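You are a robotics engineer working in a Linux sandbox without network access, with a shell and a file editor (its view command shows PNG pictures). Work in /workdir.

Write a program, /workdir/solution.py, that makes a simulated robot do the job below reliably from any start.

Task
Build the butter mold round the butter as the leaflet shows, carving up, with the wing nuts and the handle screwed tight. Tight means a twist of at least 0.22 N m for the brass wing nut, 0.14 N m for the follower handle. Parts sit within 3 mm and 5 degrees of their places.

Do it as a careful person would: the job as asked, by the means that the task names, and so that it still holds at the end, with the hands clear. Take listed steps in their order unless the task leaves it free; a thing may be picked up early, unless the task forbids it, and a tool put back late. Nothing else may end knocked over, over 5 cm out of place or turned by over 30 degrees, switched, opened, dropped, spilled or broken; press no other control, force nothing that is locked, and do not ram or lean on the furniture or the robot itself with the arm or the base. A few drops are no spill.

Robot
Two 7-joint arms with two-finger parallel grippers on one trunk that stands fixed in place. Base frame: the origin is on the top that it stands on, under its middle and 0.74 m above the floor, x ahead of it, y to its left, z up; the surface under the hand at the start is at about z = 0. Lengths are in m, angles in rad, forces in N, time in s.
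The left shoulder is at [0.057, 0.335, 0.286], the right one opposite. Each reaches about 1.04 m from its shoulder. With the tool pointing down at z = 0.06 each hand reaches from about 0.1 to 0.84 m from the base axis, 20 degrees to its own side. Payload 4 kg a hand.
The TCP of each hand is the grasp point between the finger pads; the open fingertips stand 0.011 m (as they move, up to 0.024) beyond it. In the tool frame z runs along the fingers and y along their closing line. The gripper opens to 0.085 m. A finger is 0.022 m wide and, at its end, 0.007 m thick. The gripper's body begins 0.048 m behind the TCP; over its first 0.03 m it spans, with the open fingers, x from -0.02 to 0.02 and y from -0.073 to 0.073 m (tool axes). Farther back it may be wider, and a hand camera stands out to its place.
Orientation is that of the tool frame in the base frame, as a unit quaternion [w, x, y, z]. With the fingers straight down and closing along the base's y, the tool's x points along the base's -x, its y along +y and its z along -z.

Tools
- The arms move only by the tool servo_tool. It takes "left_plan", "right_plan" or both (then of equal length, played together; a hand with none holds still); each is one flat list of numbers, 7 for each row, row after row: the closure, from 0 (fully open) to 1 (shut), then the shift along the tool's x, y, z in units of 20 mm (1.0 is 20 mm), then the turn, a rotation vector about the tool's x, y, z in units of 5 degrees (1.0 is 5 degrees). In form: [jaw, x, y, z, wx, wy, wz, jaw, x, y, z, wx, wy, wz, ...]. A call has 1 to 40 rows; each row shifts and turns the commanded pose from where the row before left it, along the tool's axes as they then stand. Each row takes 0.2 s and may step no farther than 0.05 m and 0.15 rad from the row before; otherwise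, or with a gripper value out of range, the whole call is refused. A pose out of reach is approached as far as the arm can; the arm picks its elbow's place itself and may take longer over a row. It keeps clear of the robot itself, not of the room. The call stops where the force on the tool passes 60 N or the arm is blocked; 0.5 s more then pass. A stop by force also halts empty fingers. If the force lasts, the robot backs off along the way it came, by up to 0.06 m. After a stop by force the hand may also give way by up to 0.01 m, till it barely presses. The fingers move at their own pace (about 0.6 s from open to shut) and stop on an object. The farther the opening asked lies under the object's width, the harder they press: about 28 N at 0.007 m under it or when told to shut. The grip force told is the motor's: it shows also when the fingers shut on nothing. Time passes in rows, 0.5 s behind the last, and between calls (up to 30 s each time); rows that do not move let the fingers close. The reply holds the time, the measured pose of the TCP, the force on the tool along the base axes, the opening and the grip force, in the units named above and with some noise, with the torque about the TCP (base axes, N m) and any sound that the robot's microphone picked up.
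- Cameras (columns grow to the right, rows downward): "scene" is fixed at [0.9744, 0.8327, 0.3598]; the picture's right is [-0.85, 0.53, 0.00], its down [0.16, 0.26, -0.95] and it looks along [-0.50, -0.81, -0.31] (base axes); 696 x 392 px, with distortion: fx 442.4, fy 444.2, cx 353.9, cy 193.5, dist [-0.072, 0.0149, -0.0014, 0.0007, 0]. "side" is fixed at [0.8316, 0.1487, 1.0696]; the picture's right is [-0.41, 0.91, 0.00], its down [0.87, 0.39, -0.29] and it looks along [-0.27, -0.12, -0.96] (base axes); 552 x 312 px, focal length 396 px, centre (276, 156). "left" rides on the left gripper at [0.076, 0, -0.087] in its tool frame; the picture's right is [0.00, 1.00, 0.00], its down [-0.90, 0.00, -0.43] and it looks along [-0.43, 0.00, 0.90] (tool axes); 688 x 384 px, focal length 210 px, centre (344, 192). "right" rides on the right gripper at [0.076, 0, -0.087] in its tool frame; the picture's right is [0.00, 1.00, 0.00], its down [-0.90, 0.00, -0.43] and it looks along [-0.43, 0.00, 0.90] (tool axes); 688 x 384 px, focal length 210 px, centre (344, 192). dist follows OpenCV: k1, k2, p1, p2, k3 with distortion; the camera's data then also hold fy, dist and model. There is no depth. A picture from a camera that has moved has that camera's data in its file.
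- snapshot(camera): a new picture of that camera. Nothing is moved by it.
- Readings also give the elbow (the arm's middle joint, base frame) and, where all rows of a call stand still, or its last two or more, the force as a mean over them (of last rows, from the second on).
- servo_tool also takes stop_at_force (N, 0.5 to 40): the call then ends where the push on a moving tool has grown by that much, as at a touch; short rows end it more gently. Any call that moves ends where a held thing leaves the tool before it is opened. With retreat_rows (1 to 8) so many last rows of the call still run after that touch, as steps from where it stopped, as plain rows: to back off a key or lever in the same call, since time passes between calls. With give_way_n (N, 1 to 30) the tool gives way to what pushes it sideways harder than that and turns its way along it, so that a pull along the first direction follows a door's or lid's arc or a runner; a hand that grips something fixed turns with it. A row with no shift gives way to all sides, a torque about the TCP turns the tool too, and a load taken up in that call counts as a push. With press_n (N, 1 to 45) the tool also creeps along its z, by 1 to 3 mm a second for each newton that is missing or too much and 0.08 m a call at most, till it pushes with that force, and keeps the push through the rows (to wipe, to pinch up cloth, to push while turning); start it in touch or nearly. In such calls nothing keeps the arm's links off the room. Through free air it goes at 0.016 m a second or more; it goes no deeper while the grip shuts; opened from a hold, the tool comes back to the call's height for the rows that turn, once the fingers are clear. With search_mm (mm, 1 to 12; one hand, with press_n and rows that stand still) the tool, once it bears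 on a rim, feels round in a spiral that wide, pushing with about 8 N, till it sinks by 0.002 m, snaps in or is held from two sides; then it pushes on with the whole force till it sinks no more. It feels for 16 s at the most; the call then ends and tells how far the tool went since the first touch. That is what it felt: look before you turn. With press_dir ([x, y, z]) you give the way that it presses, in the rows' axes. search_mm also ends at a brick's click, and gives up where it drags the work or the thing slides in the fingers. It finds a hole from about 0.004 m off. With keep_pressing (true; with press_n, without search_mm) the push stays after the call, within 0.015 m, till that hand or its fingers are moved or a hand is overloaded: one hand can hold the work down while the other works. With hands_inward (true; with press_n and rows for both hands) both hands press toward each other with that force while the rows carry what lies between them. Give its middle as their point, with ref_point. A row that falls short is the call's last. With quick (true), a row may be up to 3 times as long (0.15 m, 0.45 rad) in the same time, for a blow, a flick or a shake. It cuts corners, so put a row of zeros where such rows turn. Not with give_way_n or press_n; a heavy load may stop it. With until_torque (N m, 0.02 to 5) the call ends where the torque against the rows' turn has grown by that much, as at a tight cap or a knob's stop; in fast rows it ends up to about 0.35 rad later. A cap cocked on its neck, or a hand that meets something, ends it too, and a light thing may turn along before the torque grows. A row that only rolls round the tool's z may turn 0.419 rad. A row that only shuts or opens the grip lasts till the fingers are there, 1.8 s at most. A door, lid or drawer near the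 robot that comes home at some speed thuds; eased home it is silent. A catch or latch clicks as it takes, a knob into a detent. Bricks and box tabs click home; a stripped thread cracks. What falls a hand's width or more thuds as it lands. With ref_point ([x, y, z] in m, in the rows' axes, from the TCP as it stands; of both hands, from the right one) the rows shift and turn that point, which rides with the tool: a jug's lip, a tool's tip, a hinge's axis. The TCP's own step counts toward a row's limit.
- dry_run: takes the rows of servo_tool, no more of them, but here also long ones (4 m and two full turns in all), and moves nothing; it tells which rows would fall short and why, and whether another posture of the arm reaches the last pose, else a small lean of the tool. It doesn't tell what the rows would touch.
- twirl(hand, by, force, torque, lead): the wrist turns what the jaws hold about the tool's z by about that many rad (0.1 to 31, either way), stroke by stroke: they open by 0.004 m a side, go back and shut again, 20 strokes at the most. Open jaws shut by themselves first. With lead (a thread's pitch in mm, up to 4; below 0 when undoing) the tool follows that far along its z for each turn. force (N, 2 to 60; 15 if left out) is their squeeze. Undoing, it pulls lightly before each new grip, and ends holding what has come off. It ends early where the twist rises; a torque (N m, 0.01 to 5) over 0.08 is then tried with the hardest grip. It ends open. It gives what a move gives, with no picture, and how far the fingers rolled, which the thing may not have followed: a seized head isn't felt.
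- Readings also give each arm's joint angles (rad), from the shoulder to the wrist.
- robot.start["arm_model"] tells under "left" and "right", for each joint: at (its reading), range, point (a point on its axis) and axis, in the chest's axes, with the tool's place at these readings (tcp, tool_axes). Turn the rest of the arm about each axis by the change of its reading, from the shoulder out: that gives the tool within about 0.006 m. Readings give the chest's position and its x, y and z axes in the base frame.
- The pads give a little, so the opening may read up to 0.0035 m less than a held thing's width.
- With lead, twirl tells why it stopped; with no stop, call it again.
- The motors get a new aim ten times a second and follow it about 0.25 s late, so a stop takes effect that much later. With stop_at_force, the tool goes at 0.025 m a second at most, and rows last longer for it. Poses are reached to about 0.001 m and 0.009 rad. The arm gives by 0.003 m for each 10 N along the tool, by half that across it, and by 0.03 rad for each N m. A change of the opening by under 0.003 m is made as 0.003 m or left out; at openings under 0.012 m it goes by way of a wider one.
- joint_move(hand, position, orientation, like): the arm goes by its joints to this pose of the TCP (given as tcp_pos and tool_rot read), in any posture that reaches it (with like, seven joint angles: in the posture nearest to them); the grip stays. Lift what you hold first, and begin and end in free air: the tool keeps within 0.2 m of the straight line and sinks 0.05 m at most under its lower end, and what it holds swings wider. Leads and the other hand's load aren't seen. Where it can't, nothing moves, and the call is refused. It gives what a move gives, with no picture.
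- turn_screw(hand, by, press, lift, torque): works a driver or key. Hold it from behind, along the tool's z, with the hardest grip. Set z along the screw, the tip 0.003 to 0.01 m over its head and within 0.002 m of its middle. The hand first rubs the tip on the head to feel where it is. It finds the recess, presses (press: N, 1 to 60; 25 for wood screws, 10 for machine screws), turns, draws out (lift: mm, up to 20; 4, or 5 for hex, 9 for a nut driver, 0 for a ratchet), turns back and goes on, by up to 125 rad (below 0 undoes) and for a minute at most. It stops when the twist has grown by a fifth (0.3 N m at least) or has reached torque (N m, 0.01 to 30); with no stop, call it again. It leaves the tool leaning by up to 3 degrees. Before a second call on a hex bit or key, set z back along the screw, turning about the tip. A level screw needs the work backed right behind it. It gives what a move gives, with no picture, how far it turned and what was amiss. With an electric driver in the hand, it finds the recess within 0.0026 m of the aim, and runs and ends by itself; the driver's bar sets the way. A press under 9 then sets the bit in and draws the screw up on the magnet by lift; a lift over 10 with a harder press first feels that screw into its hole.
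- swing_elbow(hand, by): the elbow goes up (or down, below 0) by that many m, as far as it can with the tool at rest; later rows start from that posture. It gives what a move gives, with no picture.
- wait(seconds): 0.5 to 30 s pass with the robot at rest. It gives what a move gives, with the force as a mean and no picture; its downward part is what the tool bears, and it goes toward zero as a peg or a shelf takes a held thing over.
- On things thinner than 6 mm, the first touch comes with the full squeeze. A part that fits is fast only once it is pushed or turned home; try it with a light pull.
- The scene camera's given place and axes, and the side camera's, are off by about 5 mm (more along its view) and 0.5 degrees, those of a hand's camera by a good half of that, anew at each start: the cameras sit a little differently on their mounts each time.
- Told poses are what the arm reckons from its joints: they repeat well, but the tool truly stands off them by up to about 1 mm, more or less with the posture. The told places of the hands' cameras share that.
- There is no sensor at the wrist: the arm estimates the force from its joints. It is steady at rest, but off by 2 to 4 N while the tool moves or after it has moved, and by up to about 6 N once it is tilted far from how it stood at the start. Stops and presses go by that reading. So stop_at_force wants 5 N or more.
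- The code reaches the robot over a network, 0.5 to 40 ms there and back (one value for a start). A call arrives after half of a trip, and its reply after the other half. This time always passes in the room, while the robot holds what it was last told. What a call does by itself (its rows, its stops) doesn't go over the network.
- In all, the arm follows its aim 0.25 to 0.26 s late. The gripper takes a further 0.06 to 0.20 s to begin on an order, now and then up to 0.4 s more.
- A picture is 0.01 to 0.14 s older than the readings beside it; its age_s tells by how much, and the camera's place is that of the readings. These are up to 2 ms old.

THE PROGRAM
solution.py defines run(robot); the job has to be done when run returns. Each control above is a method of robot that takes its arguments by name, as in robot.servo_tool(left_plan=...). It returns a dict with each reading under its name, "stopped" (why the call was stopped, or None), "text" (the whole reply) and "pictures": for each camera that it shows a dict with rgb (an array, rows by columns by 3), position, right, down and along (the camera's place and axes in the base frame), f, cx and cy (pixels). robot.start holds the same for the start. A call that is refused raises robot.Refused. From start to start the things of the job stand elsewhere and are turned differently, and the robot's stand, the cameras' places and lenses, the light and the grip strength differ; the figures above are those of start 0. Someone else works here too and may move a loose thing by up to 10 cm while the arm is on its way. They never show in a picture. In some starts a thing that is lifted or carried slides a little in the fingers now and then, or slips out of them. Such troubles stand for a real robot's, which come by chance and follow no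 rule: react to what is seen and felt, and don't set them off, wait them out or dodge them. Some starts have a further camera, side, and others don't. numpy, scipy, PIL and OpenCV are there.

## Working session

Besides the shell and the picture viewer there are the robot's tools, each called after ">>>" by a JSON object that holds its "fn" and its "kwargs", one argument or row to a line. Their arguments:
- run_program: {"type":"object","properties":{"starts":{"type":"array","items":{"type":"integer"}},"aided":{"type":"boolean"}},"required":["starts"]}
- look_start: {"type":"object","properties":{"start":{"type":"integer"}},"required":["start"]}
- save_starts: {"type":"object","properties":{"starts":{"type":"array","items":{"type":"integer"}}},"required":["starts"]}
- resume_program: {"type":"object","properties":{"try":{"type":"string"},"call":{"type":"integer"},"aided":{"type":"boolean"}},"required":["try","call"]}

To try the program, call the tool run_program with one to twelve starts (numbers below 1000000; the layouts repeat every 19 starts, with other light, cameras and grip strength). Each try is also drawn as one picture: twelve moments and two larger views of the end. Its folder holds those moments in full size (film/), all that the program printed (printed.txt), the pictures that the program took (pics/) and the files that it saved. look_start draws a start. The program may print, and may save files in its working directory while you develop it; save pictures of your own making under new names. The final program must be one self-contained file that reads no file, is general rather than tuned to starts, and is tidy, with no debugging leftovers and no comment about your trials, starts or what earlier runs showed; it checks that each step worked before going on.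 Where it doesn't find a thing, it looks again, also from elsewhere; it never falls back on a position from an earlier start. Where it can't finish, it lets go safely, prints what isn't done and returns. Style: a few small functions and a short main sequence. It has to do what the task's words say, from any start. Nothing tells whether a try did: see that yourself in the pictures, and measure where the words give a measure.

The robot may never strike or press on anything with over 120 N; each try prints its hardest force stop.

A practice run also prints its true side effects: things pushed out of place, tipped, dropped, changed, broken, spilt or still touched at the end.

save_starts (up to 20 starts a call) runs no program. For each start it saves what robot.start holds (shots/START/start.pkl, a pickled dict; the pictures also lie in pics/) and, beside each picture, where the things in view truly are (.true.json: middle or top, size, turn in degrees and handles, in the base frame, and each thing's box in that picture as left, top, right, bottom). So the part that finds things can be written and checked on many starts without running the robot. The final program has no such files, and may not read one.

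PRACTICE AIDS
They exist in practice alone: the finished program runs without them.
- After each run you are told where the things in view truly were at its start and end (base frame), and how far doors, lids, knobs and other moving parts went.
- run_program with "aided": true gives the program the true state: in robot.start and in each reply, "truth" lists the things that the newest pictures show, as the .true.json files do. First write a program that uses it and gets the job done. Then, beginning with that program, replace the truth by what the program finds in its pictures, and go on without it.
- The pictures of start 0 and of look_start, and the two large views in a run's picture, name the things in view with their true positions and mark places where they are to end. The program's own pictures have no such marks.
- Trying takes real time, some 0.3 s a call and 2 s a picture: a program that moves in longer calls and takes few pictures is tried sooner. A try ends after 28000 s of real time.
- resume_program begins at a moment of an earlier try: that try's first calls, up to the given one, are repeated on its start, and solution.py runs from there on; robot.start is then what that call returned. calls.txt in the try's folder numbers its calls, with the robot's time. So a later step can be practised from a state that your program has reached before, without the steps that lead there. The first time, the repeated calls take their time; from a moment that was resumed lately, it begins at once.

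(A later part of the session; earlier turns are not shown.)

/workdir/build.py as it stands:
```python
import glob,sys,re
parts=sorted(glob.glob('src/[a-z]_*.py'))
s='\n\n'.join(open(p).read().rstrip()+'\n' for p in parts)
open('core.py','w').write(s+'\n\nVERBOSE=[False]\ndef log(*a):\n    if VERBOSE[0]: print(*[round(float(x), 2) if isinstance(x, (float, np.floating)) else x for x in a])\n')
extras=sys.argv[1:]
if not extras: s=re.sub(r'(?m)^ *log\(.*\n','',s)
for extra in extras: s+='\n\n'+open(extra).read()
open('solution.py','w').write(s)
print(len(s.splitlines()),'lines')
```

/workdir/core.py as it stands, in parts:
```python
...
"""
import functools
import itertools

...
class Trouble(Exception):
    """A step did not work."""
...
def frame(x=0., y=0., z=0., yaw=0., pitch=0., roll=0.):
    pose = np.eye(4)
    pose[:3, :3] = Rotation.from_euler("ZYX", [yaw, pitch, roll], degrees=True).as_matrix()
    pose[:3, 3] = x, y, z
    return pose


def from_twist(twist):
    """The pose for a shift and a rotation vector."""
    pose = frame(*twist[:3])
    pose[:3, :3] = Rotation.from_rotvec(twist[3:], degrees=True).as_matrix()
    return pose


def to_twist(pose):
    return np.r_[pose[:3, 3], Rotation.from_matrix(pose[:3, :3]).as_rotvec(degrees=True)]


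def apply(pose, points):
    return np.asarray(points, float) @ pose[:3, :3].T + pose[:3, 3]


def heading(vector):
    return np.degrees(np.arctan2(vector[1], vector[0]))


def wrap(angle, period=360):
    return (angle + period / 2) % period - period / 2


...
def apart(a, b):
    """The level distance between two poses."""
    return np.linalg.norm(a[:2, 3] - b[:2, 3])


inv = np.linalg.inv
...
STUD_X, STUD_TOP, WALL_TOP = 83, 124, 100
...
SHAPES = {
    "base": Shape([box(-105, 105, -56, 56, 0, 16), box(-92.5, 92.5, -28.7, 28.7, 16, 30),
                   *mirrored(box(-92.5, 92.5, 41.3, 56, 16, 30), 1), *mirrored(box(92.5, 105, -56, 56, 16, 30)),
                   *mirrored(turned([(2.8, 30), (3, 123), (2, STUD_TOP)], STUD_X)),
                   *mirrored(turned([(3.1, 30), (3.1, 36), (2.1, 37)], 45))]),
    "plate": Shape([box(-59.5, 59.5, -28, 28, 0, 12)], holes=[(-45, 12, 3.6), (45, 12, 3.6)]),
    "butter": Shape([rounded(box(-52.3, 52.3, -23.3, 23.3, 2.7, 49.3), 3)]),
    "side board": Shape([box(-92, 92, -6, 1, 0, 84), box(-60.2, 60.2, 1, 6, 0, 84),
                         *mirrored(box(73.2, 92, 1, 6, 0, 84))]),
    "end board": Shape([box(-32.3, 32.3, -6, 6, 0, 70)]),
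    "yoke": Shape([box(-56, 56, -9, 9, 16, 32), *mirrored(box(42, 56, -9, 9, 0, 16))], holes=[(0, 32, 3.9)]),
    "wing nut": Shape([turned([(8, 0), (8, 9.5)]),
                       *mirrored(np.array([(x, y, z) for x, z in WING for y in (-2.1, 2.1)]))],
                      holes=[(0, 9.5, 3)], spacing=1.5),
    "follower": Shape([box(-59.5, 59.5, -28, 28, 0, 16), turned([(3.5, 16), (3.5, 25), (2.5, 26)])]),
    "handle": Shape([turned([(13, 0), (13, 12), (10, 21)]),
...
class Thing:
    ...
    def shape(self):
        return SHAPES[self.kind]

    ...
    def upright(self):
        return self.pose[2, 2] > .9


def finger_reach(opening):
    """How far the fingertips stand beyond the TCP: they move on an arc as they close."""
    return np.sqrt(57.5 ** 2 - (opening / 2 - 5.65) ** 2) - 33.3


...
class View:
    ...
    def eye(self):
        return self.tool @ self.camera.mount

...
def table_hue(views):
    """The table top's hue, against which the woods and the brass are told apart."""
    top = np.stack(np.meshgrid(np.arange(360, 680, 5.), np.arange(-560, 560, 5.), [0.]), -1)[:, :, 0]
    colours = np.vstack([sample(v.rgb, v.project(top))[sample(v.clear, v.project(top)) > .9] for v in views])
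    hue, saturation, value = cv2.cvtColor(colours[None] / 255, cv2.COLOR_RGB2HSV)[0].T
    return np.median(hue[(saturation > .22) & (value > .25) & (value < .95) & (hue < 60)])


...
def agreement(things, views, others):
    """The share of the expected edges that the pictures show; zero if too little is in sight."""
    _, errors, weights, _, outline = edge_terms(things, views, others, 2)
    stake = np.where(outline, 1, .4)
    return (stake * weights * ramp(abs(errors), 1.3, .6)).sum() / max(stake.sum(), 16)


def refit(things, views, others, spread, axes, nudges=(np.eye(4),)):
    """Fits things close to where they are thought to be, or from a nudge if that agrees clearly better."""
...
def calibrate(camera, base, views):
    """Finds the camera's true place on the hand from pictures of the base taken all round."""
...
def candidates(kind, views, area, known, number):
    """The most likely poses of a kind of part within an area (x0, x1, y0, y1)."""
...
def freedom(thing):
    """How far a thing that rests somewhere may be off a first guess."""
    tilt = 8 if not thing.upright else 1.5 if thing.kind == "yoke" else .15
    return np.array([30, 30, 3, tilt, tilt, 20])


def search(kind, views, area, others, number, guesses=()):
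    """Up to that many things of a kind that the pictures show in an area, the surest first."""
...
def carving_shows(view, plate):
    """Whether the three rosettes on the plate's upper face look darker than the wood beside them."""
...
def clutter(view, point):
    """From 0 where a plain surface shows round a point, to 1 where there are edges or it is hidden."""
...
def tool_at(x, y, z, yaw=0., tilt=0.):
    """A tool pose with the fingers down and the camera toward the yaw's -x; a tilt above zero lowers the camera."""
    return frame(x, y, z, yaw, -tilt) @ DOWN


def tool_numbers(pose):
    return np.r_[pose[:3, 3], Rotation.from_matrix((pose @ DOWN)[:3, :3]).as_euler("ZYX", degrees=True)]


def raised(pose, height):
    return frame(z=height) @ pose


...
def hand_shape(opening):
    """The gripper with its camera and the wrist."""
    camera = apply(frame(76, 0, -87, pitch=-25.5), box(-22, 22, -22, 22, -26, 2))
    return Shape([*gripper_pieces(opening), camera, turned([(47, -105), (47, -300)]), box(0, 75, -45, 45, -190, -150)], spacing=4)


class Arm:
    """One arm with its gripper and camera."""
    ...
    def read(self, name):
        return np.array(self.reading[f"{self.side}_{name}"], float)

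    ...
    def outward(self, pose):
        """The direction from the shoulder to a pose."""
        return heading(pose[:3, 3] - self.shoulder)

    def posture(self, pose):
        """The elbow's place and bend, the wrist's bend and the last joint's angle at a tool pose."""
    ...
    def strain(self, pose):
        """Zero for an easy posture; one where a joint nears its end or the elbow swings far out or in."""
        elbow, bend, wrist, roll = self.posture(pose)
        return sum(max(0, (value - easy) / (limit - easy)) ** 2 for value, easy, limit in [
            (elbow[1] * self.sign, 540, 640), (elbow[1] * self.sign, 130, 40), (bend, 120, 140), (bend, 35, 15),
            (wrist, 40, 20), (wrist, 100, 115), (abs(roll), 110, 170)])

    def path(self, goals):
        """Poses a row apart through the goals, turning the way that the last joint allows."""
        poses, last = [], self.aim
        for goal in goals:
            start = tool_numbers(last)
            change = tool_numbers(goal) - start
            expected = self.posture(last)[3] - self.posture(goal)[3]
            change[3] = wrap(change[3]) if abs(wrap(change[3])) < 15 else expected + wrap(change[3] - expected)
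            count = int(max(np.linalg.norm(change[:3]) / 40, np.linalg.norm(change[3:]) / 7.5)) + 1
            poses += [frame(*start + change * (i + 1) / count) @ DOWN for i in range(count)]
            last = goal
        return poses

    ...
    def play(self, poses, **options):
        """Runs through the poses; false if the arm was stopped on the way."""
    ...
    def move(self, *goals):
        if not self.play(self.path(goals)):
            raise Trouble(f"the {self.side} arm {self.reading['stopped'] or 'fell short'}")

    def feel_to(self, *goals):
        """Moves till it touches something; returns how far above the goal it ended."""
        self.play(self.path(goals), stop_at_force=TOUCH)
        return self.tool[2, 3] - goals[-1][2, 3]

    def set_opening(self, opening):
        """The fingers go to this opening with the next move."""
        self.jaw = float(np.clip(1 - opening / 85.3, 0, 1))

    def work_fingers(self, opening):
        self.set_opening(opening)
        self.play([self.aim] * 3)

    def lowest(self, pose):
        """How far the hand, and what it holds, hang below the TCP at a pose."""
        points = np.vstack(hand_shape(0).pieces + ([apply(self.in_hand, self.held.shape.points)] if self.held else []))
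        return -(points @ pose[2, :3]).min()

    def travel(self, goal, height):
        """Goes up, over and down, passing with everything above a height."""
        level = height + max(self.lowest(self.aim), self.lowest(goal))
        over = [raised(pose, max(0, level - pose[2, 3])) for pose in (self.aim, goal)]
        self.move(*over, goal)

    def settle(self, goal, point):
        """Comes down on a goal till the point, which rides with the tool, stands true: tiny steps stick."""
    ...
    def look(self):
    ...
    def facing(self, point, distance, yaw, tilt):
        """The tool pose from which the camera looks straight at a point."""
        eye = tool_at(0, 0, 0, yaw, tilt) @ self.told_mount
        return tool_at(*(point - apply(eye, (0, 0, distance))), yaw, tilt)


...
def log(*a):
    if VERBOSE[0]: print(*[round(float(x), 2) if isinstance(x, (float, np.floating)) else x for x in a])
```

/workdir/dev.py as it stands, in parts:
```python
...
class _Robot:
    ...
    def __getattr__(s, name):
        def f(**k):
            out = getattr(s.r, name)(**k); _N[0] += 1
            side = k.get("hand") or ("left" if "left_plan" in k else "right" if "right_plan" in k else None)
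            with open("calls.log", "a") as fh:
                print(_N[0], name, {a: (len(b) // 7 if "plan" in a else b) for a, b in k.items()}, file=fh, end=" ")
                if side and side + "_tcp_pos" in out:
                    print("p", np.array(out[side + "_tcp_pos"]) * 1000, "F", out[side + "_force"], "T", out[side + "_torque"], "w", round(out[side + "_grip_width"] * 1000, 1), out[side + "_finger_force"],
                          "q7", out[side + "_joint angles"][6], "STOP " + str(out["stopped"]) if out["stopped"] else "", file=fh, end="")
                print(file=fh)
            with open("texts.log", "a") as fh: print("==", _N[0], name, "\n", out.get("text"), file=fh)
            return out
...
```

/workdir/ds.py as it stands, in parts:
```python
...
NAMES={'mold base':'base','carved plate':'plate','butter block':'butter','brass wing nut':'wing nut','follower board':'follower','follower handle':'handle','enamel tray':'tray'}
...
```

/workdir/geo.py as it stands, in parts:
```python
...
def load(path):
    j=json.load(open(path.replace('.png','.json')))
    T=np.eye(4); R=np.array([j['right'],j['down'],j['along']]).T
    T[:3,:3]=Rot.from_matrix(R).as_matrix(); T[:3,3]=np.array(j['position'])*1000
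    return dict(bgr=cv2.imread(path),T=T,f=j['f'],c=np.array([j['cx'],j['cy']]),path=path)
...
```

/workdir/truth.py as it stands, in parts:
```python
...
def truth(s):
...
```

```bash
cd /workdir && python - <<'E'
p='src/c_arm.py';s=open(p).read()
a=s.index("        poses, last = [], self.aim\n");b=s.index("            count = int(max(")
s=s[:a]+'''        poses, last, roll = [], self.aim, self.sign * np.degrees(self.read("joint angles")[6])
        for goal in goals:
            start = tool_numbers(last)
            change = tool_numbers(goal) - start
            change[3] = wrap(change[3])
            roll += wrap(self.outward(goal) - self.outward(last)) - change[3]
            if abs(roll) > 180 and abs(change[3]) > 15:
                change[3], roll = change[3] + roll - wrap(roll), wrap(roll)
'''+s[b:]
s=s.replace("(wrist, 40, 20)","(wrist, 32, 17)")
open(p,'w').write(s)
E
cat > src/d_bench.py <<'E'
# ---------------------------------------------------------------- knowing where things are

PARTS = {"plate": 1, "butter": 1, "side board": 2, "end board": 2, "yoke": 2, "follower": 1, "handle": 1, "wing nut": 2}
TABLE = (280, 730, -620, 620)
TRAY_FLOOR, ON_SUPPORTS = 4, 12
IN_PLACE = .5


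def around(point, reach):
    return point[0] - reach, point[0] + reach, point[1] - reach, point[1] + reach


class Bench:
    """The arms, the loose things and the mold as far as it is built."""

    def __init__(self, robot):
        self.arms = [Arm(robot, "left"), Arm(robot, "right")]
        self.loose, self.mold = [], []
        self.offsets = itertools.cycle([(0, 0, 180), (30, 70, 215), (-20, -50, 145)])

    @property
    def things(self):
        return self.mold + self.loose

    @property
    def base(self):
        return self.mold[0]

    @property
    def headroom(self):
        """The height above which the hands may travel."""
        return 15 + max([STUD_TOP] + [apply(t.pose, t.shape.points)[:, 2].max() for t in self.mold])

    def built(self, kind):
        return [thing for thing in self.mold if thing.kind == kind]

    def arm_for(self, thing):
        return self.arms[int(thing.middle[1] < self.base.middle[1])]

    def floor(self, point):
        """The height of the tray's floor or the table under a point."""
        trays = [thing for thing in self.loose if thing.kind == "tray"]
        return TRAY_FLOOR * any((abs(apply(inv(t.pose), point)) < t.shape.high)[:2].all() for t in trays)

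    def clearance(self, shape, pose, ignore):
        """The gap between a shape at a pose and the table or anything known on it."""
        points = apply(pose, shape.points)
        gaps = [points[:, 2].min()]
        for thing in self.things:
            if thing is not ignore and apart(thing.pose, pose) < 400:
                gaps.append(thing.shape.distance(apply(inv(thing.pose), points)).min())
                gaps.append(shape.distance(apply(inv(pose) @ thing.pose, thing.shape.points)).min())
        return min(gaps)

    def withdraw(self, arm):
        rest = tool_at(480, 450 * arm.sign, 250, 180 - 40 * arm.sign)
        if apart(arm.aim, rest) > 5:
            arm.travel(rest, self.headroom)

    def look_from(self, arm, pose):
        self.withdraw(self.arms[arm is self.arms[0]])
        while self.clearance(hand_shape(85), pose, arm.held) < 25:
            pose = raised(pose, 15)
        arm.travel(pose, self.headroom)
        return arm.look()

    def circle(self, arm, point, distance, turns):
        """Pictures of a point from several sides."""
        middle = arm.outward(frame(*point)) + 180
        return [self.look_from(arm, arm.facing(point, distance, middle + turn, tilt))
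                for turn, tilt in zip(turns, itertools.cycle((-20, 8)))]

    def survey(self):
        """Pictures of the whole table, each time from somewhat other places."""
        dx, dy, yaw = next(self.offsets)
        views = []
        for arm in self.arms:
            arm.set_opening(85)
            own = [self.look_from(arm, tool_at(x + dx, (y + dy) * arm.sign, 210, yaw, -10))
                   for x, y in [(370, 400), (520, 400), (520, 150), (370, 150)]]
            arm.table_hue = table_hue(own)
            views += own
        return views

    def set_up(self):
        """Finds the base, calibrates both cameras on it, then finds the other things."""
        for _ in range(3):
            views = self.survey()
            self.mold = search("base", views, (330, 700, -250, 250), [], 1)
            if self.mold and all(self.calibrated(arm) for arm in self.arms[::-1]):
                return self.take_stock(views)
        raise Trouble("the base is not to be seen")

    def calibrated(self, arm):
        views = self.circle(arm, apply(self.base.pose, (0, 0, 30)), 255, (-125, -45, 45, 125))
        arm.mount = arm.told_mount
        calibrate(arm, self.base, views)
        log("calibrated", to_twist(inv(arm.told_mount) @ arm.mount), to_twist(self.base.pose), [round(agreement(self.mold, [view], []), 2) for view in views])
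        return all(agreement(self.mold, [view], []) > IN_PLACE for view in views)

    def take_stock(self, views):
        self.loose = []
        for kind, number in {"tray": 2, **PARTS}.items():
            if number > len(self.built(kind)):
                self.loose += search(kind, views, TABLE, self.things, number - len(self.built(kind)))

    def mold_agrees(self, views, nudges=(np.eye(4),)):
        """Follows the base, which slides easily, with all that is on it."""
        was = self.base.pose
        score = refit(self.mold, views, self.things, (2, 2, .3, .02, .02, 2), self.base.pose, nudges)
        log("mold", to_twist(inv(was) @ self.base.pose), score)
        return score > IN_PLACE

    def find_mold(self, arm):
        """Looks for a mold that is no longer where it was."""
        for distance in (330, 400):
            views = self.circle(arm, self.base.middle, distance, (-80, 0, 80))
            moves = [inv(self.base.pose) @ pose for pose in candidates("base", views, around(self.base.middle, 150), [], 6)]
            if self.mold_agrees(views, [move @ frame(yaw=180 * (move[0, 0] < 0)) for move in moves]):
                return
        raise Trouble("the mold is not to be seen")

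    def rest_level(self, thing):
        """Sets a thing's height to that of the surface it rests on, which is known better than it is seen."""
        bottom = apply(thing.pose, thing.shape.points)[:, 2].min()
        level = min((self.floor(thing.middle), ON_SUPPORTS), key=lambda height: abs(height - bottom))
        if abs(level - bottom) < 3.5 and thing.kind != "yoke":
            thing.pose = raised(thing.pose, level - bottom)

    def confirm(self, thing):
        """Looks closely at a loose thing from two sides; false if it is not there."""
        arm = self.arm_for(thing)
        arm.set_opening(85)
        views = self.circle(arm, thing.middle, 130 + .6 * max(thing.shape.high - thing.shape.low), (-55, 55))
        others = [other for other in self.things if other is not thing]
        for found in search(thing.kind, views, around(thing.middle, 30), others, 1, [thing.pose]):
            thing.pose = found.pose
            self.rest_level(thing)
            return agreement([thing], views, others) > .35
        return False

    def find(self, kind):
        """A loose thing of that kind, upright if there is one."""
        for _ in range(4):
            for thing in sorted((t for t in self.loose if t.kind == kind), key=lambda t: not t.upright)[:1]:
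                if self.confirm(thing):
                    return thing
            views = self.survey()
            if not self.mold_agrees(views):
                self.find_mold(self.arms[0])
            self.take_stock(views)
        raise Trouble(f"no {kind} is to be seen")
E
cat > src/e_steps.py <<'E'
# ---------------------------------------------------------------- picking up

LYING = frame(roll=90)


class Grip:
    """A way to hold a part: the width between the pads and the fingertips' pose in the part's frame."""

    def __init__(self, width, tips):
        self.width, self.open = width, min(width + 12, 85)
        self.pose = tips @ frame(z=-finger_reach(width))


def grips(kind):
    """The ways to hold an upright part from above, the better ones first."""
    width, tip_height, yaw, offsets = {
        "plate": (56, 3, 0, (25, -25, 35, -35)),
        "butter": (52, 30, 0, (0, 12, -12, 24, -24)),
        "side board": (12, 73, 0, (0,)),
        "end board": (65, 58, 90, (0,)),
        "yoke": (18, 19, 0, (0,)),
        "wing nut": (4.2, 11, 0, (0,)),
        "follower": (56, 8, 0, (0,)),
        "handle": (32, 31, 0, (0,)),
    }[kind]
    turns = range(0, 360, 30) if kind == "handle" else (0, 180)
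    return [Grip(width, tool_at(x, 0, tip_height, yaw + turn)) for x in offsets for turn in turns]


def ease(bench, arm, thing, pose, grip):
    """How much room the hand has round a part at a pose, less the arm's strain."""
    tool = pose @ grip.pose
    room = min(bench.clearance(hand_shape(round(opening)), tool, thing) for opening in (grip.width, grip.open))
    return min(room, 4) - 2 * arm.strain(tool)


def best(options, merit):
    """The option with the most merit; of equal ones the first."""
    merits = np.array([merit(option) for option in options])
    log("best", len(merits), merits.max(), np.argmax(merits - .01 * np.arange(len(merits))))
    return options[np.argmax(merits - .01 * np.arange(len(merits)))]


def grasp_frame(thing):
    """The part's pose; one that lies is taken as rolled till its x is level, as the pads will roll it."""
    if thing.upright:
        return thing.pose
    axis = thing.pose[:3, 2]
    rise = np.degrees(np.arcsin(axis[2])) if thing.kind == "handle" else 0
    return frame(*thing.pose[:3, 3], heading(axis) + 90, roll=90 - rise)


def pick(bench, arm, thing, grip, off_floor=False):
    """Looks at the part once more from just above, takes it and lifts it. Off the floor, the fingers feel for that first."""
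    arm.set_opening(max(grip.open, 50))
    view = bench.look_from(arm, raised(grasp_frame(thing) @ grip.pose, 45))
    was = thing.pose
    score = refit([thing], [view], bench.things, freedom(thing) * (.1, .1, .1, 1, 1, .15), frame(*thing.middle))
    log("pick", thing.kind, to_twist(thing.pose), to_twist(inv(was) @ thing.pose), score)
    if score < .35:
        raise Trouble(f"the {thing.kind} is not where it was")
    tool = grasp_frame(thing) @ grip.pose
    arm.set_opening(grip.open)
    arm.move(raised(tool, arm.aim[2, 3] - tool[2, 3]))
    gap = arm.feel_to(raised(tool, 20), raised(tool, -7 * off_floor)) - 7 * off_floor
    log("pick gap", gap, to_twist(inv(tool) @ arm.tool))
    if gap > 3:
        raise Trouble(f"the fingers met something at the {thing.kind}")
    if off_floor:
        tool = arm.tool
        arm.move(raised(tool, 1.5))
    arm.work_fingers(grip.width - 8)
    off = to_twist(inv(arm.tool) @ tool) * (1, 0, not off_floor, 0, 1, 0)
    arm.held, arm.grip, arm.in_hand, arm.origin = thing, grip, from_twist(off) @ inv(grip.pose), thing.pose
    log("width", arm.opening)
    if not arm.gripping:
        arm.held = None
        raise Trouble(f"the fingers did not close on the {thing.kind}")
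    arm.move(raised(arm.aim, 40))


def refit_held(bench, arm, view):
    """Measures how the part sits in the fingers, where it may have slid or tipped."""
    slides = [frame(z=z, pitch=pitch) for z, pitch in [(0, 0), (5, 0), (10, 0), (0, 7), (0, -7)]]
    axes = view.tool @ frame(z=finger_reach(arm.opening) - 5)
    was = arm.in_hand
    score = refit([arm.held], [view], bench.things, (1, .15, 1, .05, .5, .1), axes, slides)
    arm.in_hand = inv(view.tool) @ arm.held.pose
    log("held", to_twist(inv(axes) @ view.tool @ arm.in_hand @ inv(was) @ inv(view.tool) @ axes), score, arm.opening)


def let_go(arm, opening):
    """Opens the fingers and draws them back along themselves and up."""
    arm.work_fingers(opening)
    if arm.held:
        arm.held.pose, arm.held = arm.tool @ arm.in_hand, None
    back = arm.aim @ frame(z=-25)
    arm.move(back, raised(back, 35))


# ---------------------------------------------------------------- standing up a part that lies

def lying_grips(kind):
    """Grips from which the hand, by tilting back, can stand the part up; each with the lean left at setting down."""
    if kind == "wing nut":
        return [(Grip(36, inv(LYING) @ tool_at(0, -18, -8, 90, tilt) @ frame(x=-11)), 30 - tilt) for tilt in (10, 5)]
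    if kind == "handle":
        return [(Grip(32, inv(LYING) @ tool_at(0, -37, 0, 90, tilt) @ frame(z=depth)), lean)
                for depth in (8, 5) for tilt, lean in [(35, 0), (28, 2), (20, 5), (12, 8)]]
    raise Trouble(f"the {kind} has fallen over")


def standing_spots(bench, arm):
    """Bare places, well inside a tray or well outside, where the arm can set things down with its fingers slanted."""
    view = bench.look_from(arm, tool_at(540, 170 * arm.sign, 190, 180, -10))
    spots = [np.array([x, y * arm.sign, 0.]) for x in range(500, 661, 20) for y in range(80, 261, 20)]
    for spot in spots:
        spot[2] = bench.floor(spot)
    return sorted(spots, key=lambda spot: round(clutter(view, spot), 1))[:25], view


def stand_up(bench, thing):
    arm = bench.arm_for(thing)
    spots, view = standing_spots(bench, arm)

    def standing(spot, turn, lean):
        pose = frame(*spot, 90 - (90 - turn) * arm.sign, roll=lean)
        return raised(pose, spot[2] - apply(pose, thing.shape.points)[:, 2].min())

    def ease_at_both_ends(option):
        down = min(arm.strain(standing(spot, turn, option[1]) @ option[0].pose) for spot in spots for turn in (0, 20))
        return ease(bench, arm, thing, grasp_frame(thing), option[0]) - 2 * down - option[1] / 20

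    grip, lean = best(lying_grips(thing.kind), ease_at_both_ends)
    place = best([standing(spot, turn, lean) for spot in spots for turn in (0, 20)],
                 lambda pose: ease(bench, arm, thing, raised(pose, 5), grip) - 6 * clutter(view, pose[:3, 3]))
    log("stand", to_twist(place), tool_numbers(place @ grip.pose), arm.posture(place @ grip.pose), clutter(view, place[:3, 3]))
    pick(bench, arm, thing, grip, off_floor=thing.kind == "wing nut")
    down = place @ inv(arm.in_hand)
    x, y, z, yaw = tool_numbers(down)[:4]
    arm.travel(tool_at(x, y, z + 70, yaw), bench.headroom if abs(thing.middle[1]) < 200 else 90)
    arm.move(raised(down, 70), raised(down, 20))
    gap = arm.feel_to(raised(down, -5))
    log("down gap", gap - 5, arm.read("joint angles"), arm.read("elbow"))
    let_go(arm, grip.open + 2)
    arm.move(tool_at(*raised(arm.aim, 30)[:3, 3], yaw))
    thing.pose = frame(*place[:2, 3], bench.floor(place[:3, 3]), heading(place[:, 0]))


def fetch(bench, kind):
    """A loose part of that kind, seen standing upright."""
    for _ in range(4):
        thing = bench.find(kind)
        if thing.upright:
            return thing
        stand_up(bench, thing)
    raise Trouble(f"the {kind} does not stay upright")


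# ---------------------------------------------------------------- screwing

Thread = collections.namedtuple("Thread", "lead torque stiffness pace")


def turn(arm, axis, thread, begin, end, **options):
    """Turns the tool clockwise, pushing lightly and following the thread; returns the angle reached."""
    angles = np.linspace(begin, end, int(abs(end - begin) / thread.pace) + 2)
    if arm.play([axis @ frame(z=2.5 + thread.lead * angle / 360, yaw=angle) for angle in angles], **options):
        return end
    return begin + wrap(to_twist(inv(axis) @ arm.aim)[5] - begin - 90) + 90


def held_torque(arm, count):
    """The twist that the fingers hold: the reading is off anew after each move, so it is taken after several."""
    readings = []
    for _ in range(count):
        arm.play([arm.aim @ frame(yaw=-2), arm.aim])
        readings.append(arm.read("torque")[2])
    log("   torque", np.array(readings), np.mean(readings), arm.opening)
    return np.mean(readings)


def tighten(arm, axis, thread, angle):
    """Goes on by small turns from where the twist seemed to rise; returns the angle, and whether it is tight."""
    torque = thread.torque
    while angle < 240:
        angle = turn(arm, axis, thread, angle, angle + min(20, 3 + max(0, thread.torque - torque) / thread.stiffness))
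        torque = held_torque(arm, 4)
        if torque > thread.torque - .04:
            torque = (torque + 2 * held_torque(arm, 8)) / 3
        log("   at", angle, torque)
        if torque > thread.torque or torque < .1:
            break
    return angle, torque > thread.torque


def screw_tight(arm, thread):
    """Half turn by half turn, opening wide enough in between to pass a nut's wings."""
    axis, angle = arm.aim, 0
    for stroke in range(22):
        arm.work_fingers(0)
        if not arm.gripping:
            raise Trouble(f"the {arm.held.kind} came off its stud")
        while angle < 180:
            angle = turn(arm, axis, thread, angle, 180, until_torque=.2)
            log("stroke", stroke, angle, arm.tool[:3, 3] - axis[:3, 3], arm.read("force"), arm.read("torque"), arm.opening)
            if angle < 180:
                angle, tight = tighten(arm, axis, thread, angle)
                if tight:
                    return
        arm.set_opening(50)
        axis = axis @ frame(z=thread.lead / 2)
        arm.play([axis @ frame(yaw=back) for back in (angle, *np.linspace(angle, angle - 180, 9))])
        arm.aim, angle = raised(arm.aim, .7 * (arm.tool[2, 3] - arm.aim[2, 3])), angle - 180
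    raise Trouble(f"the {arm.held.kind} does not come tight")


# ---------------------------------------------------------------- adding a part to the mold

class Step(typing.NamedTuple):
    """A part's seat on its holder, and the heights above it at which the part enters and at which lowering ends."""
    kind: str
    seat: np.ndarray
    entry: float
    stop: float = 0
    thread: Thread = None
    holder: str = "base"


NUT_THREAD = Thread(lead=1, torque=.32, stiffness=.006, pace=23)
HANDLE_THREAD = Thread(lead=2, torque=.22, stiffness=.012, pace=12)
LEAFLET = [
    Step("plate", frame(z=30), 7),
    Step("butter", frame(z=42), 6),
    Step("side board", frame(0, -35, 16), 14, 8.5),
    Step("side board", frame(0, 35, 16, 180), 14, 8.5),
    Step("end board", frame(66.7, 0, 30, 90), 70, 15),
    Step("end board", frame(-66.7, 0, 30, 90), 70, 15),
    Step("yoke", frame(STUD_X, 0, 84, 90), 24),
    Step("yoke", frame(-STUD_X, 0, 84, 90), 24),
    Step("wing nut", frame(STUD_X, 0, 116), 8, 5.2, NUT_THREAD),
    Step("wing nut", frame(-STUD_X, 0, 116), 8, 5.2, NUT_THREAD),
    Step("follower", frame(z=94), 6),
    Step("handle", frame(z=16), 10, 7.2, HANDLE_THREAD, "follower"),
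]


def seat_of(bench, step):
    return bench.built(step.holder)[0].pose @ step.seat


def plan(bench, arm, thing, step):
    """The grip, and the step with its seat turned, that suit the hand at both ends."""
    seat = seat_of(bench, step)
    if step.thread:
        grip = best(grips(thing.kind), lambda grip: ease(bench, arm, thing, thing.pose, grip))
        turn = arm.posture(seat @ grip.pose)[3] + 110
    else:
        turns = (0,) if thing.kind == "side board" else (0, 180)
        grip, turn = best(list(itertools.product(grips(thing.kind), turns)),
                          lambda way: ease(bench, arm, thing, thing.pose, way[0])
                          + ease(bench, arm, thing, seat @ frame(z=step.stop, yaw=way[1]), way[0]))
    return grip, step._replace(seat=step.seat @ frame(yaw=turn))


def measure(bench, arm):
    """Measures the held part and the mold in one picture; false if the mold is not there."""
    view = arm.look()
    refit_held(bench, arm, view)
    return bench.mold_agrees([view])


def hover(bench, arm, step):
    """Brings the held part to just over its seat."""
    for _ in range(3):
        over = raised(seat_of(bench, step), step.entry + 12) @ inv(arm.in_hand)
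        height = max(0, bench.headroom + arm.lowest(over) - over[2, 3])
        arm.travel(raised(over, height), bench.headroom)
        if not measure(bench, arm):
            bench.find_mold(arm)
            continue
        over = raised(seat_of(bench, step), step.entry + 12) @ inv(arm.in_hand)
        if height < 20 or arm.feel_to(raised(over, height), over) < 3 and measure(bench, arm):
            return
    raise Trouble(f"the way to the {step.kind}'s seat is not clear")


def lower(arm, seat, entry, stop):
    """Lowers the held part into a seat, feeling for the way in if it lands on an edge; false if it stays stuck."""
    tool = seat @ inv(arm.in_hand)
    arm.settle(raised(tool, entry + 3), apply(seat, (0, 0, entry + 3)))
    for searches in range(3):
        if searches:
            arm.play([arm.aim] * 2, press_n=8, search_mm=3)
            arm.aim = arm.tool
            log("searched", to_twist(inv(tool) @ arm.tool))
        arm.feel_to(raised(arm.aim, min(0, tool[2, 3] + stop - 2 - arm.aim[2, 3])))
        log("lowered", arm.tool[2, 3] - tool[2, 3], stop, arm.read("force"))
        if not arm.gripping:
            raise Trouble(f"the {arm.held.kind} slipped out")
        if arm.tool[2, 3] - tool[2, 3] < stop + min(3, .6 * (entry - stop)):
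            return True
    return False


def sits(bench, thing, step, views):
    """Whether the pictures show the part within 3 mm and 5 degrees of its seat."""
    seat = thing.pose = seat_of(bench, step) @ frame(yaw=heading(inv(seat_of(bench, step)) @ thing.pose[:, 0]) * bool(step.thread))
    score = refit([thing], views, bench.things, (1, 1, .7, .3, .3, 1), seat, [frame(z=z) for z in (0, 6, 12)])
    off = to_twist(inv(seat) @ thing.pose)
    log("sits", thing.kind, off, score)
    return score > .3 and np.linalg.norm(off[:3]) < 3 and np.linalg.norm(off[3:5 if step.thread else 6]) < 5


def check(bench, arm, thing, step):
    """Makes sure that the part is in place, and then counts it as part of the mold."""
    views = [arm.look()]
    bench.mold_agrees(views)
    if not sits(bench, thing, step, views):
        views = bench.circle(arm, thing.middle, 230, (-90, 0, 90))
        if not (bench.mold_agrees(views) and sits(bench, thing, step, views)):
            raise Trouble(f"the {thing.kind} is not in its seat")
    if thing.kind == "plate" and not any(carving_shows(view, thing) for view in views):
        raise Trouble("the plate's carving is not up")
    if thing.kind in ("plate", "side board", "end board"):
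        thing.pose = seat_of(bench, step)
    bench.loose.remove(thing)
    bench.mold.append(thing)


def add_part(bench, step):
    thing = fetch(bench, step.kind)
    arm = bench.arm_for(thing)
    grip, step = plan(bench, arm, thing, step)
    pick(bench, arm, thing, grip)
    for _ in range(3):
        hover(bench, arm, step)
        if lower(arm, seat_of(bench, step), step.entry, step.stop):
            break
    else:
        raise Trouble(f"the {step.kind} does not go in")
    if step.thread:
        screw_tight(arm, step.thread)
    let_go(arm, max(grip.open, 50 * bool(step.thread)))
    check(bench, arm, thing, step)


def free_hands(bench):
    """Puts back what a hand still holds, and lifts the hands."""
    for arm in bench.arms:
        if arm.gripping:
            arm.travel(raised(arm.origin, 30) @ inv(arm.in_hand), bench.headroom)
            lower(arm, arm.origin, 15, 0)
        if arm.held or arm.aim[2, 3] < bench.headroom:
            let_go(arm, max(arm.opening, arm.grip.open if arm.grip else 0))


def do(bench, step):
    for _ in range(5):
        try:
            return add_part(bench, step)
        except Trouble as trouble:
            print(f"Setback: {trouble}.")
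            log("SETBACK", trouble)
            free_hands(bench)
    raise Trouble(f"the {step.kind} could not be added")
E
sed -i 's/^import functools$/import collections\nimport functools/; s/^import itertools$/import itertools\nimport typing/' src/a_geometry.py
cat > t_plan.py <<'E'
import sys,time
from core import *
import core
from truth import truth
from ds import NAMES
np.set_printoptions(precision=1,suppress=True,linewidth=200)
def bench_for(s):
    b=Bench.__new__(Bench);b.arms=[];b.mold=[];b.loose=[]
    for sign in (1,-1):
        a=Arm.__new__(Arm);a.sign=sign;a.shoulder=np.array([57,335*sign,286]);a.held=None;b.arms.append(a)
    for t in truth(s):
        k=NAMES.get(t['name'],t['name'])
        if k not in SHAPES: continue
        sh=SHAPES[k];c=np.array(t['centre'])*1000
        yaw=t['yaw']
        if k in('tray','yoke'): yaw+=90
        P=frame(yaw=yaw,roll=t['tilt'] if t['tilt']>10 else 0)
        if k=='handle': P=frame(yaw=t['yaw']+HY,roll=t['tilt'])
        P[:3,3]=c-P[:3,:3]@((sh.low+sh.high)/2)
        if k=='tray': P[2,3]=0
        (b.mold if k=='base' else b.loose).append(Thing(k,P))
    return b
HY=90
if __name__=='__main__':
    import pickle
    for s in (1,2,3,4,6,9,10):
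        b=bench_for(s);seen=pickle.load(open(f'v/things{s}.pkl','rb'))
        for k,P in seen:
            if P[2,2]<.9:
                t=[t for t in b.loose if t.kind==k and not t.upright][0];print(s,k,heading(P[:,2]),heading(t.pose[:,2]))
E
python build.py dev.py && python t_plan.py
```

```text
1307 lines
1 handle -160.68518907121378 18.999999999999996
1 wing nut 53.259310501032346 54.0
2 handle 55.072486336766815 -36.000000000000014
2 wing nut -10.810960106672185 -13.000000000000007
3 handle 0.8335521567840672 111.00000000000001
3 wing nut -108.22475169666659 -107.00000000000001
4 handle -147.01229740038346 -47.0
4 wing nut -112.53053181353975 -113.0
6 handle -14.794915296108655 165.00000000000003
6 wing nut -12.314940777238746 -12.000000000000009
9 handle 118.52062679061535 -61.0
9 wing nut 75.35548794636951 74.0
10 handle -10.482343630620855 170.0
10 wing nut 60.72895873359213 63.0
```

```bash
cd /workdir && cat > t_plan2.py <<'E'
from t_plan import *
def options(b,arm,t):
    out=[]
    spots=[np.array([x,y,4.]) for x in range(500,661,40) for y in range(80,261,40)]
    def standing(spot,turn,lean):
        pose=frame(*spot,90-(90-turn)*arm.sign,roll=lean)
        return raised(pose,spot[2]-apply(pose,t.shape.points)[:,2].min())
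    for g,lean in lying_grips(t.kind):
        down=min(arm.strain(standing(sp,tu,lean)@g.pose) for sp in spots for tu in (0,20))
        tool=grasp_frame(t)@g.pose
        room=min(b.clearance(hand_shape(round(o)),tool,t) for o in (g.width,g.open))
        out.append((min(room,4)-2*arm.strain(tool)-2*down-lean/20,room,arm.strain(tool),down,arm.posture(tool)))
    return out
for s in range(19):
    b=bench_for(s);arm=b.arms[0]
    b.loose=[t for t in b.loose if not(t.kind in('plate','yoke') or t.kind=='wing nut' and t.upright)]
    for t in [t for t in b.loose if t.kind=='wing nut']:
        o=options(b,arm,t);i=int(np.argmax([x[0] for x in o]));print(s,'nut',t.middle,i,np.array(o[i][:4]),o[i][4][0],np.array(o[i][4][1:]))
    b.loose=[t for t in b.loose if t.kind in('tray','handle')]
    t=[t for t in b.loose if t.kind=='handle'][0];m=t.middle;P=t.pose;res=[]
    for h in range(0,360,45):
        t.pose=frame(*m,h)@inv(frame(*m,heading(P[:,2])))@P
        o=options(b,arm,t);i=int(np.argmax([x[0] for x in o]));res.append('%d:%d %.0f/%.1f/%.1f'%(h,i,*o[i][1:4]))
    print('   handle',m,' | '.join(res))
E
python t_plan2.py
```

```text
0 nut [636. 327.  12.] 0 [-1.9  0.2  0.5  0. ] [372.6 362.2 563.3] [  88.6   33.7 -154.5]
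   handle [499. 449.  15.] 0:0 0/0.0/0.0 | 45:4 6/0.0/0.0 | 90:2 6/0.0/0.0 | 135:7 7/0.1/0.0 | 180:7 0/1.3/0.0 | 225:7 -3/0.7/0.0 | 270:5 4/0.0/0.0 | 315:0 -3/0.0/0.0
1 nut [548. 235.  12.] 0 [-0.8  0.2  0.   0. ] [374.4 339.7 562.5] [ 89.3  47.2 -61.2]
   handle [604. 394.  15.] 0:1 -2/0.0/0.0 | 45:0 2/0.0/0.0 | 90:1 4/0.0/0.0 | 135:6 3/0.0/0.0 | 180:3 -2/1.1/0.0 | 225:3 -3/0.2/0.0 | 270:3 2/0.0/0.0 | 315:0 -3/0.0/0.0
2 nut [542. 261.  12.] 0 [-0.8  0.2  0.   0. ] [376.  280.9 555.4] [84.8 54.9  4. ]
   handle [400. 446.  15.] 0:0 4/0.0/0.0 | 45:0 4/0.0/0.0 | 90:6 9/0.0/0.0 | 135:7 11/0.8/0.0 | 180:7 11/2.5/0.0 | 225:0 4/2.2/0.0 | 270:7 11/0.6/0.0 | 315:0 4/0.0/0.0
3 nut [629. 346.  12.] 0 [-0.8  0.2  0.   0. ] [382.5 270.9 545.3] [ 81.9  44.4 103.4]
   handle [533. 454.  15.] 0:4 5/0.0/0.0 | 45:0 4/0.0/0.0 | 90:5 8/0.0/0.0 | 135:6 9/0.1/0.0 | 180:7 5/0.9/0.0 | 225:7 -1/0.4/0.0 | 270:0 4/0.0/0.0 | 315:2 -1/0.0/0.0
4 nut [548. 259.  11.] 0 [-1.8 -0.8  0.   0. ] [333.  212.8 579.5] [98.1 35.4 98.7]
   handle [512. 338.  19.] 0:0 -1/0.0/0.0 | 45:7 -2/0.0/0.0 | 90:1 4/0.0/0.0 | 135:7 -2/0.3/0.0 | 180:7 -1/1.8/0.0 | 225:7 6/0.3/0.0 | 270:1 4/0.0/0.0 | 315:4 6/0.0/0.0
   handle [599. 271.  19.] 0:1 4/0.0/0.0 | 45:4 6/0.0/0.0 | 90:4 6/0.0/0.0 | 135:3 7/0.2/0.0 | 180:3 7/1.1/0.0 | 225:6 8/0.0/0.0 | 270:1 4/0.0/0.0 | 315:4 6/0.0/0.0
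6 nut [597. 247.  12.] 0 [-0.8  0.2  0.   0. ] [401.7 275.6 520.3] [70.4 63.4  2.6]
   handle [639. 389.  19.] 0:2 -2/0.0/0.0 | 45:5 -3/0.0/0.0 | 90:2 1/0.0/0.0 | 135:6 -3/0.0/0.0 | 180:7 -2/1.1/0.0 | 225:6 2/0.2/0.0 | 270:4 6/0.0/0.0 | 315:4 4/0.0/0.0
7 nut [644. 249.  12.] 0 [-0.8  0.2  0.   0. ] [417.7 338.2 503.1] [ 64.6  62.3 -57. ]
   handle [638. 201.  19.] 0:2 6/0.0/0.0 | 45:4 6/0.0/0.0 | 90:4 6/0.0/0.0 | 135:6 8/0.3/0.0 | 180:3 7/0.9/0.0 | 225:5 7/0.0/0.0 | 270:1 4/0.0/0.0 | 315:2 6/0.0/0.0
   handle [594. 330.  19.] 0:1 4/0.0/0.0 | 45:4 6/0.0/0.0 | 90:4 6/0.0/0.0 | 135:3 7/0.1/0.0 | 180:3 7/1.3/0.0 | 225:6 8/0.2/0.0 | 270:4 6/0.0/0.0 | 315:4 6/0.0/0.0
9 nut [564. 435.   8.] 0 [-3.4 -2.4  0.   0. ] [358.8 460.7 551.3] [ 85.2  49.6 -58.8]
   handle [594. 281.  19.] 0:1 4/0.0/0.0 | 45:4 6/0.0/0.0 | 90:4 6/0.0/0.0 | 135:3 7/0.2/0.0 | 180:3 7/1.1/0.0 | 225:6 8/0.1/0.0 | 270:1 4/0.0/0.0 | 315:4 6/0.0/0.0
10 nut [441. 280.  12.] 0 [-0.8  0.2  0.   0. ] [323.7 377.7 608.9] [113.7  31.5 -65.2]
   handle [404. 394.  15.] 0:0 -3/0.0/0.0 | 45:4 4/0.0/0.0 | 90:5 7/0.0/0.0 | 135:7 3/1.6/0.0 | 180:1 -3/3.1/0.0 | 225:0 -3/2.3/0.0 | 270:3 3/0.7/0.0 | 315:0 -3/0.0/0.0
11 nut [511. 347.   8.] 0 [-4.4 -3.4  0.   0. ] [366.3 338.6 571.6] [93.2 49.5  3.2]
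   handle [602. 185.  19.] 0:1 4/0.0/0.0 | 45:4 6/0.0/0.0 | 90:4 6/0.0/0.0 | 135:3 7/0.4/0.0 | 180:3 7/0.8/0.0 | 225:2 6/0.0/0.0 | 270:2 6/0.0/0.0 | 315:1 4/0.0/0.0
12 nut [506. 393.  12.] 0 [-0.8  0.2  0.   0. ] [321.  452.3 592.3] [104.5  34.  -84.8]
   handle [624. 260.  19.] 0:1 4/0.0/0.0 | 45:4 6/0.0/0.0 | 90:4 6/0.0/0.0 | 135:6 8/0.2/0.0 | 180:3 7/1.1/0.0 | 225:5 7/0.1/0.0 | 270:1 4/0.0/0.0 | 315:1 4/0.0/0.0
13 nut [597. 276.  12.] 0 [-0.8  0.2  0.   0. ] [355.7 230.9 563.9] [ 90.1  38.5 109.9]
   handle [626. 456.  15.] 0:2 5/0.0/0.0 | 45:1 4/0.0/0.0 | 90:1 4/0.0/0.0 | 135:5 7/0.0/0.0 | 180:3 7/0.9/0.0 | 225:3 1/0.3/0.0 | 270:4 6/0.0/0.0 | 315:3 1/0.0/0.0
14 nut [577. 382.  12.] 0 [-1.2  0.2  0.2  0. ] [343.2 415.5 584.1] [  99.1   29.2 -135.9]
   handle [523. 410.  19.] 0:4 6/0.0/0.0 | 45:4 6/0.0/0.0 | 90:5 7/0.0/0.0 | 135:7 10/0.1/0.0 | 180:7 10/1.3/0.0 | 225:7 10/0.4/0.0 | 270:4 6/0.0/0.0 | 315:4 6/0.0/0.0
15 nut [582. 356.  12.] 0 [-0.8  0.2  0.   0. ] [394.8 321.4 536.9] [77.2 58.7 21.7]
   handle [514. 505.  15.] 0:4 5/0.0/0.0 | 45:0 4/0.0/0.0 | 90:2 6/0.0/0.0 | 135:6 9/0.0/0.0 | 180:7 6/0.7/0.0 | 225:7 -0/0.6/0.0 | 270:4 7/0.0/0.0 | 315:7 -0/0.0/0.0
16 nut [606. 286.  12.] 0 [-2.1  0.2  0.7  0. ] [360.8 336.4 577.5] [  95.1   29.5 -158. ]
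   handle [645. 351.  19.] 0:2 6/0.0/0.0 | 45:1 1/0.0/0.0 | 90:4 6/0.0/0.0 | 135:2 6/0.1/0.0 | 180:3 7/1.3/0.0 | 225:2 6/0.1/0.0 | 270:4 6/0.0/0.0 | 315:1 1/0.0/0.0
17 nut [632. 399.   8.] 0 [-1.5 -0.1  0.2  0. ] [379.9 320.5 555.7] [ 86.8  36.1 136.7]
   handle [648. 296.  19.] 0:2 6/0.0/0.0 | 45:7 -1/0.0/0.0 | 90:4 4/0.0/0.0 | 135:2 6/0.1/0.0 | 180:3 7/1.2/0.0 | 225:5 7/0.1/0.0 | 270:4 4/0.0/0.0 | 315:7 -1/0.0/0.0
18 nut [375. 399.  12.] 1 [-8.6 -3.2  2.1  0. ] [287.2 341.1 638.4] [132.   12.5 121. ]
   handle [438. 393.  19.] 0:0 -2/0.0/0.0 | 45:0 -3/0.0/0.0 | 90:6 2/0.0/0.0 | 135:7 -3/0.8/0.0 | 180:7 -2/2.7/0.0 | 225:7 2/1.4/0.0 | 270:4 6/0.1/0.0 | 315:4 3/0.0/0.0
```

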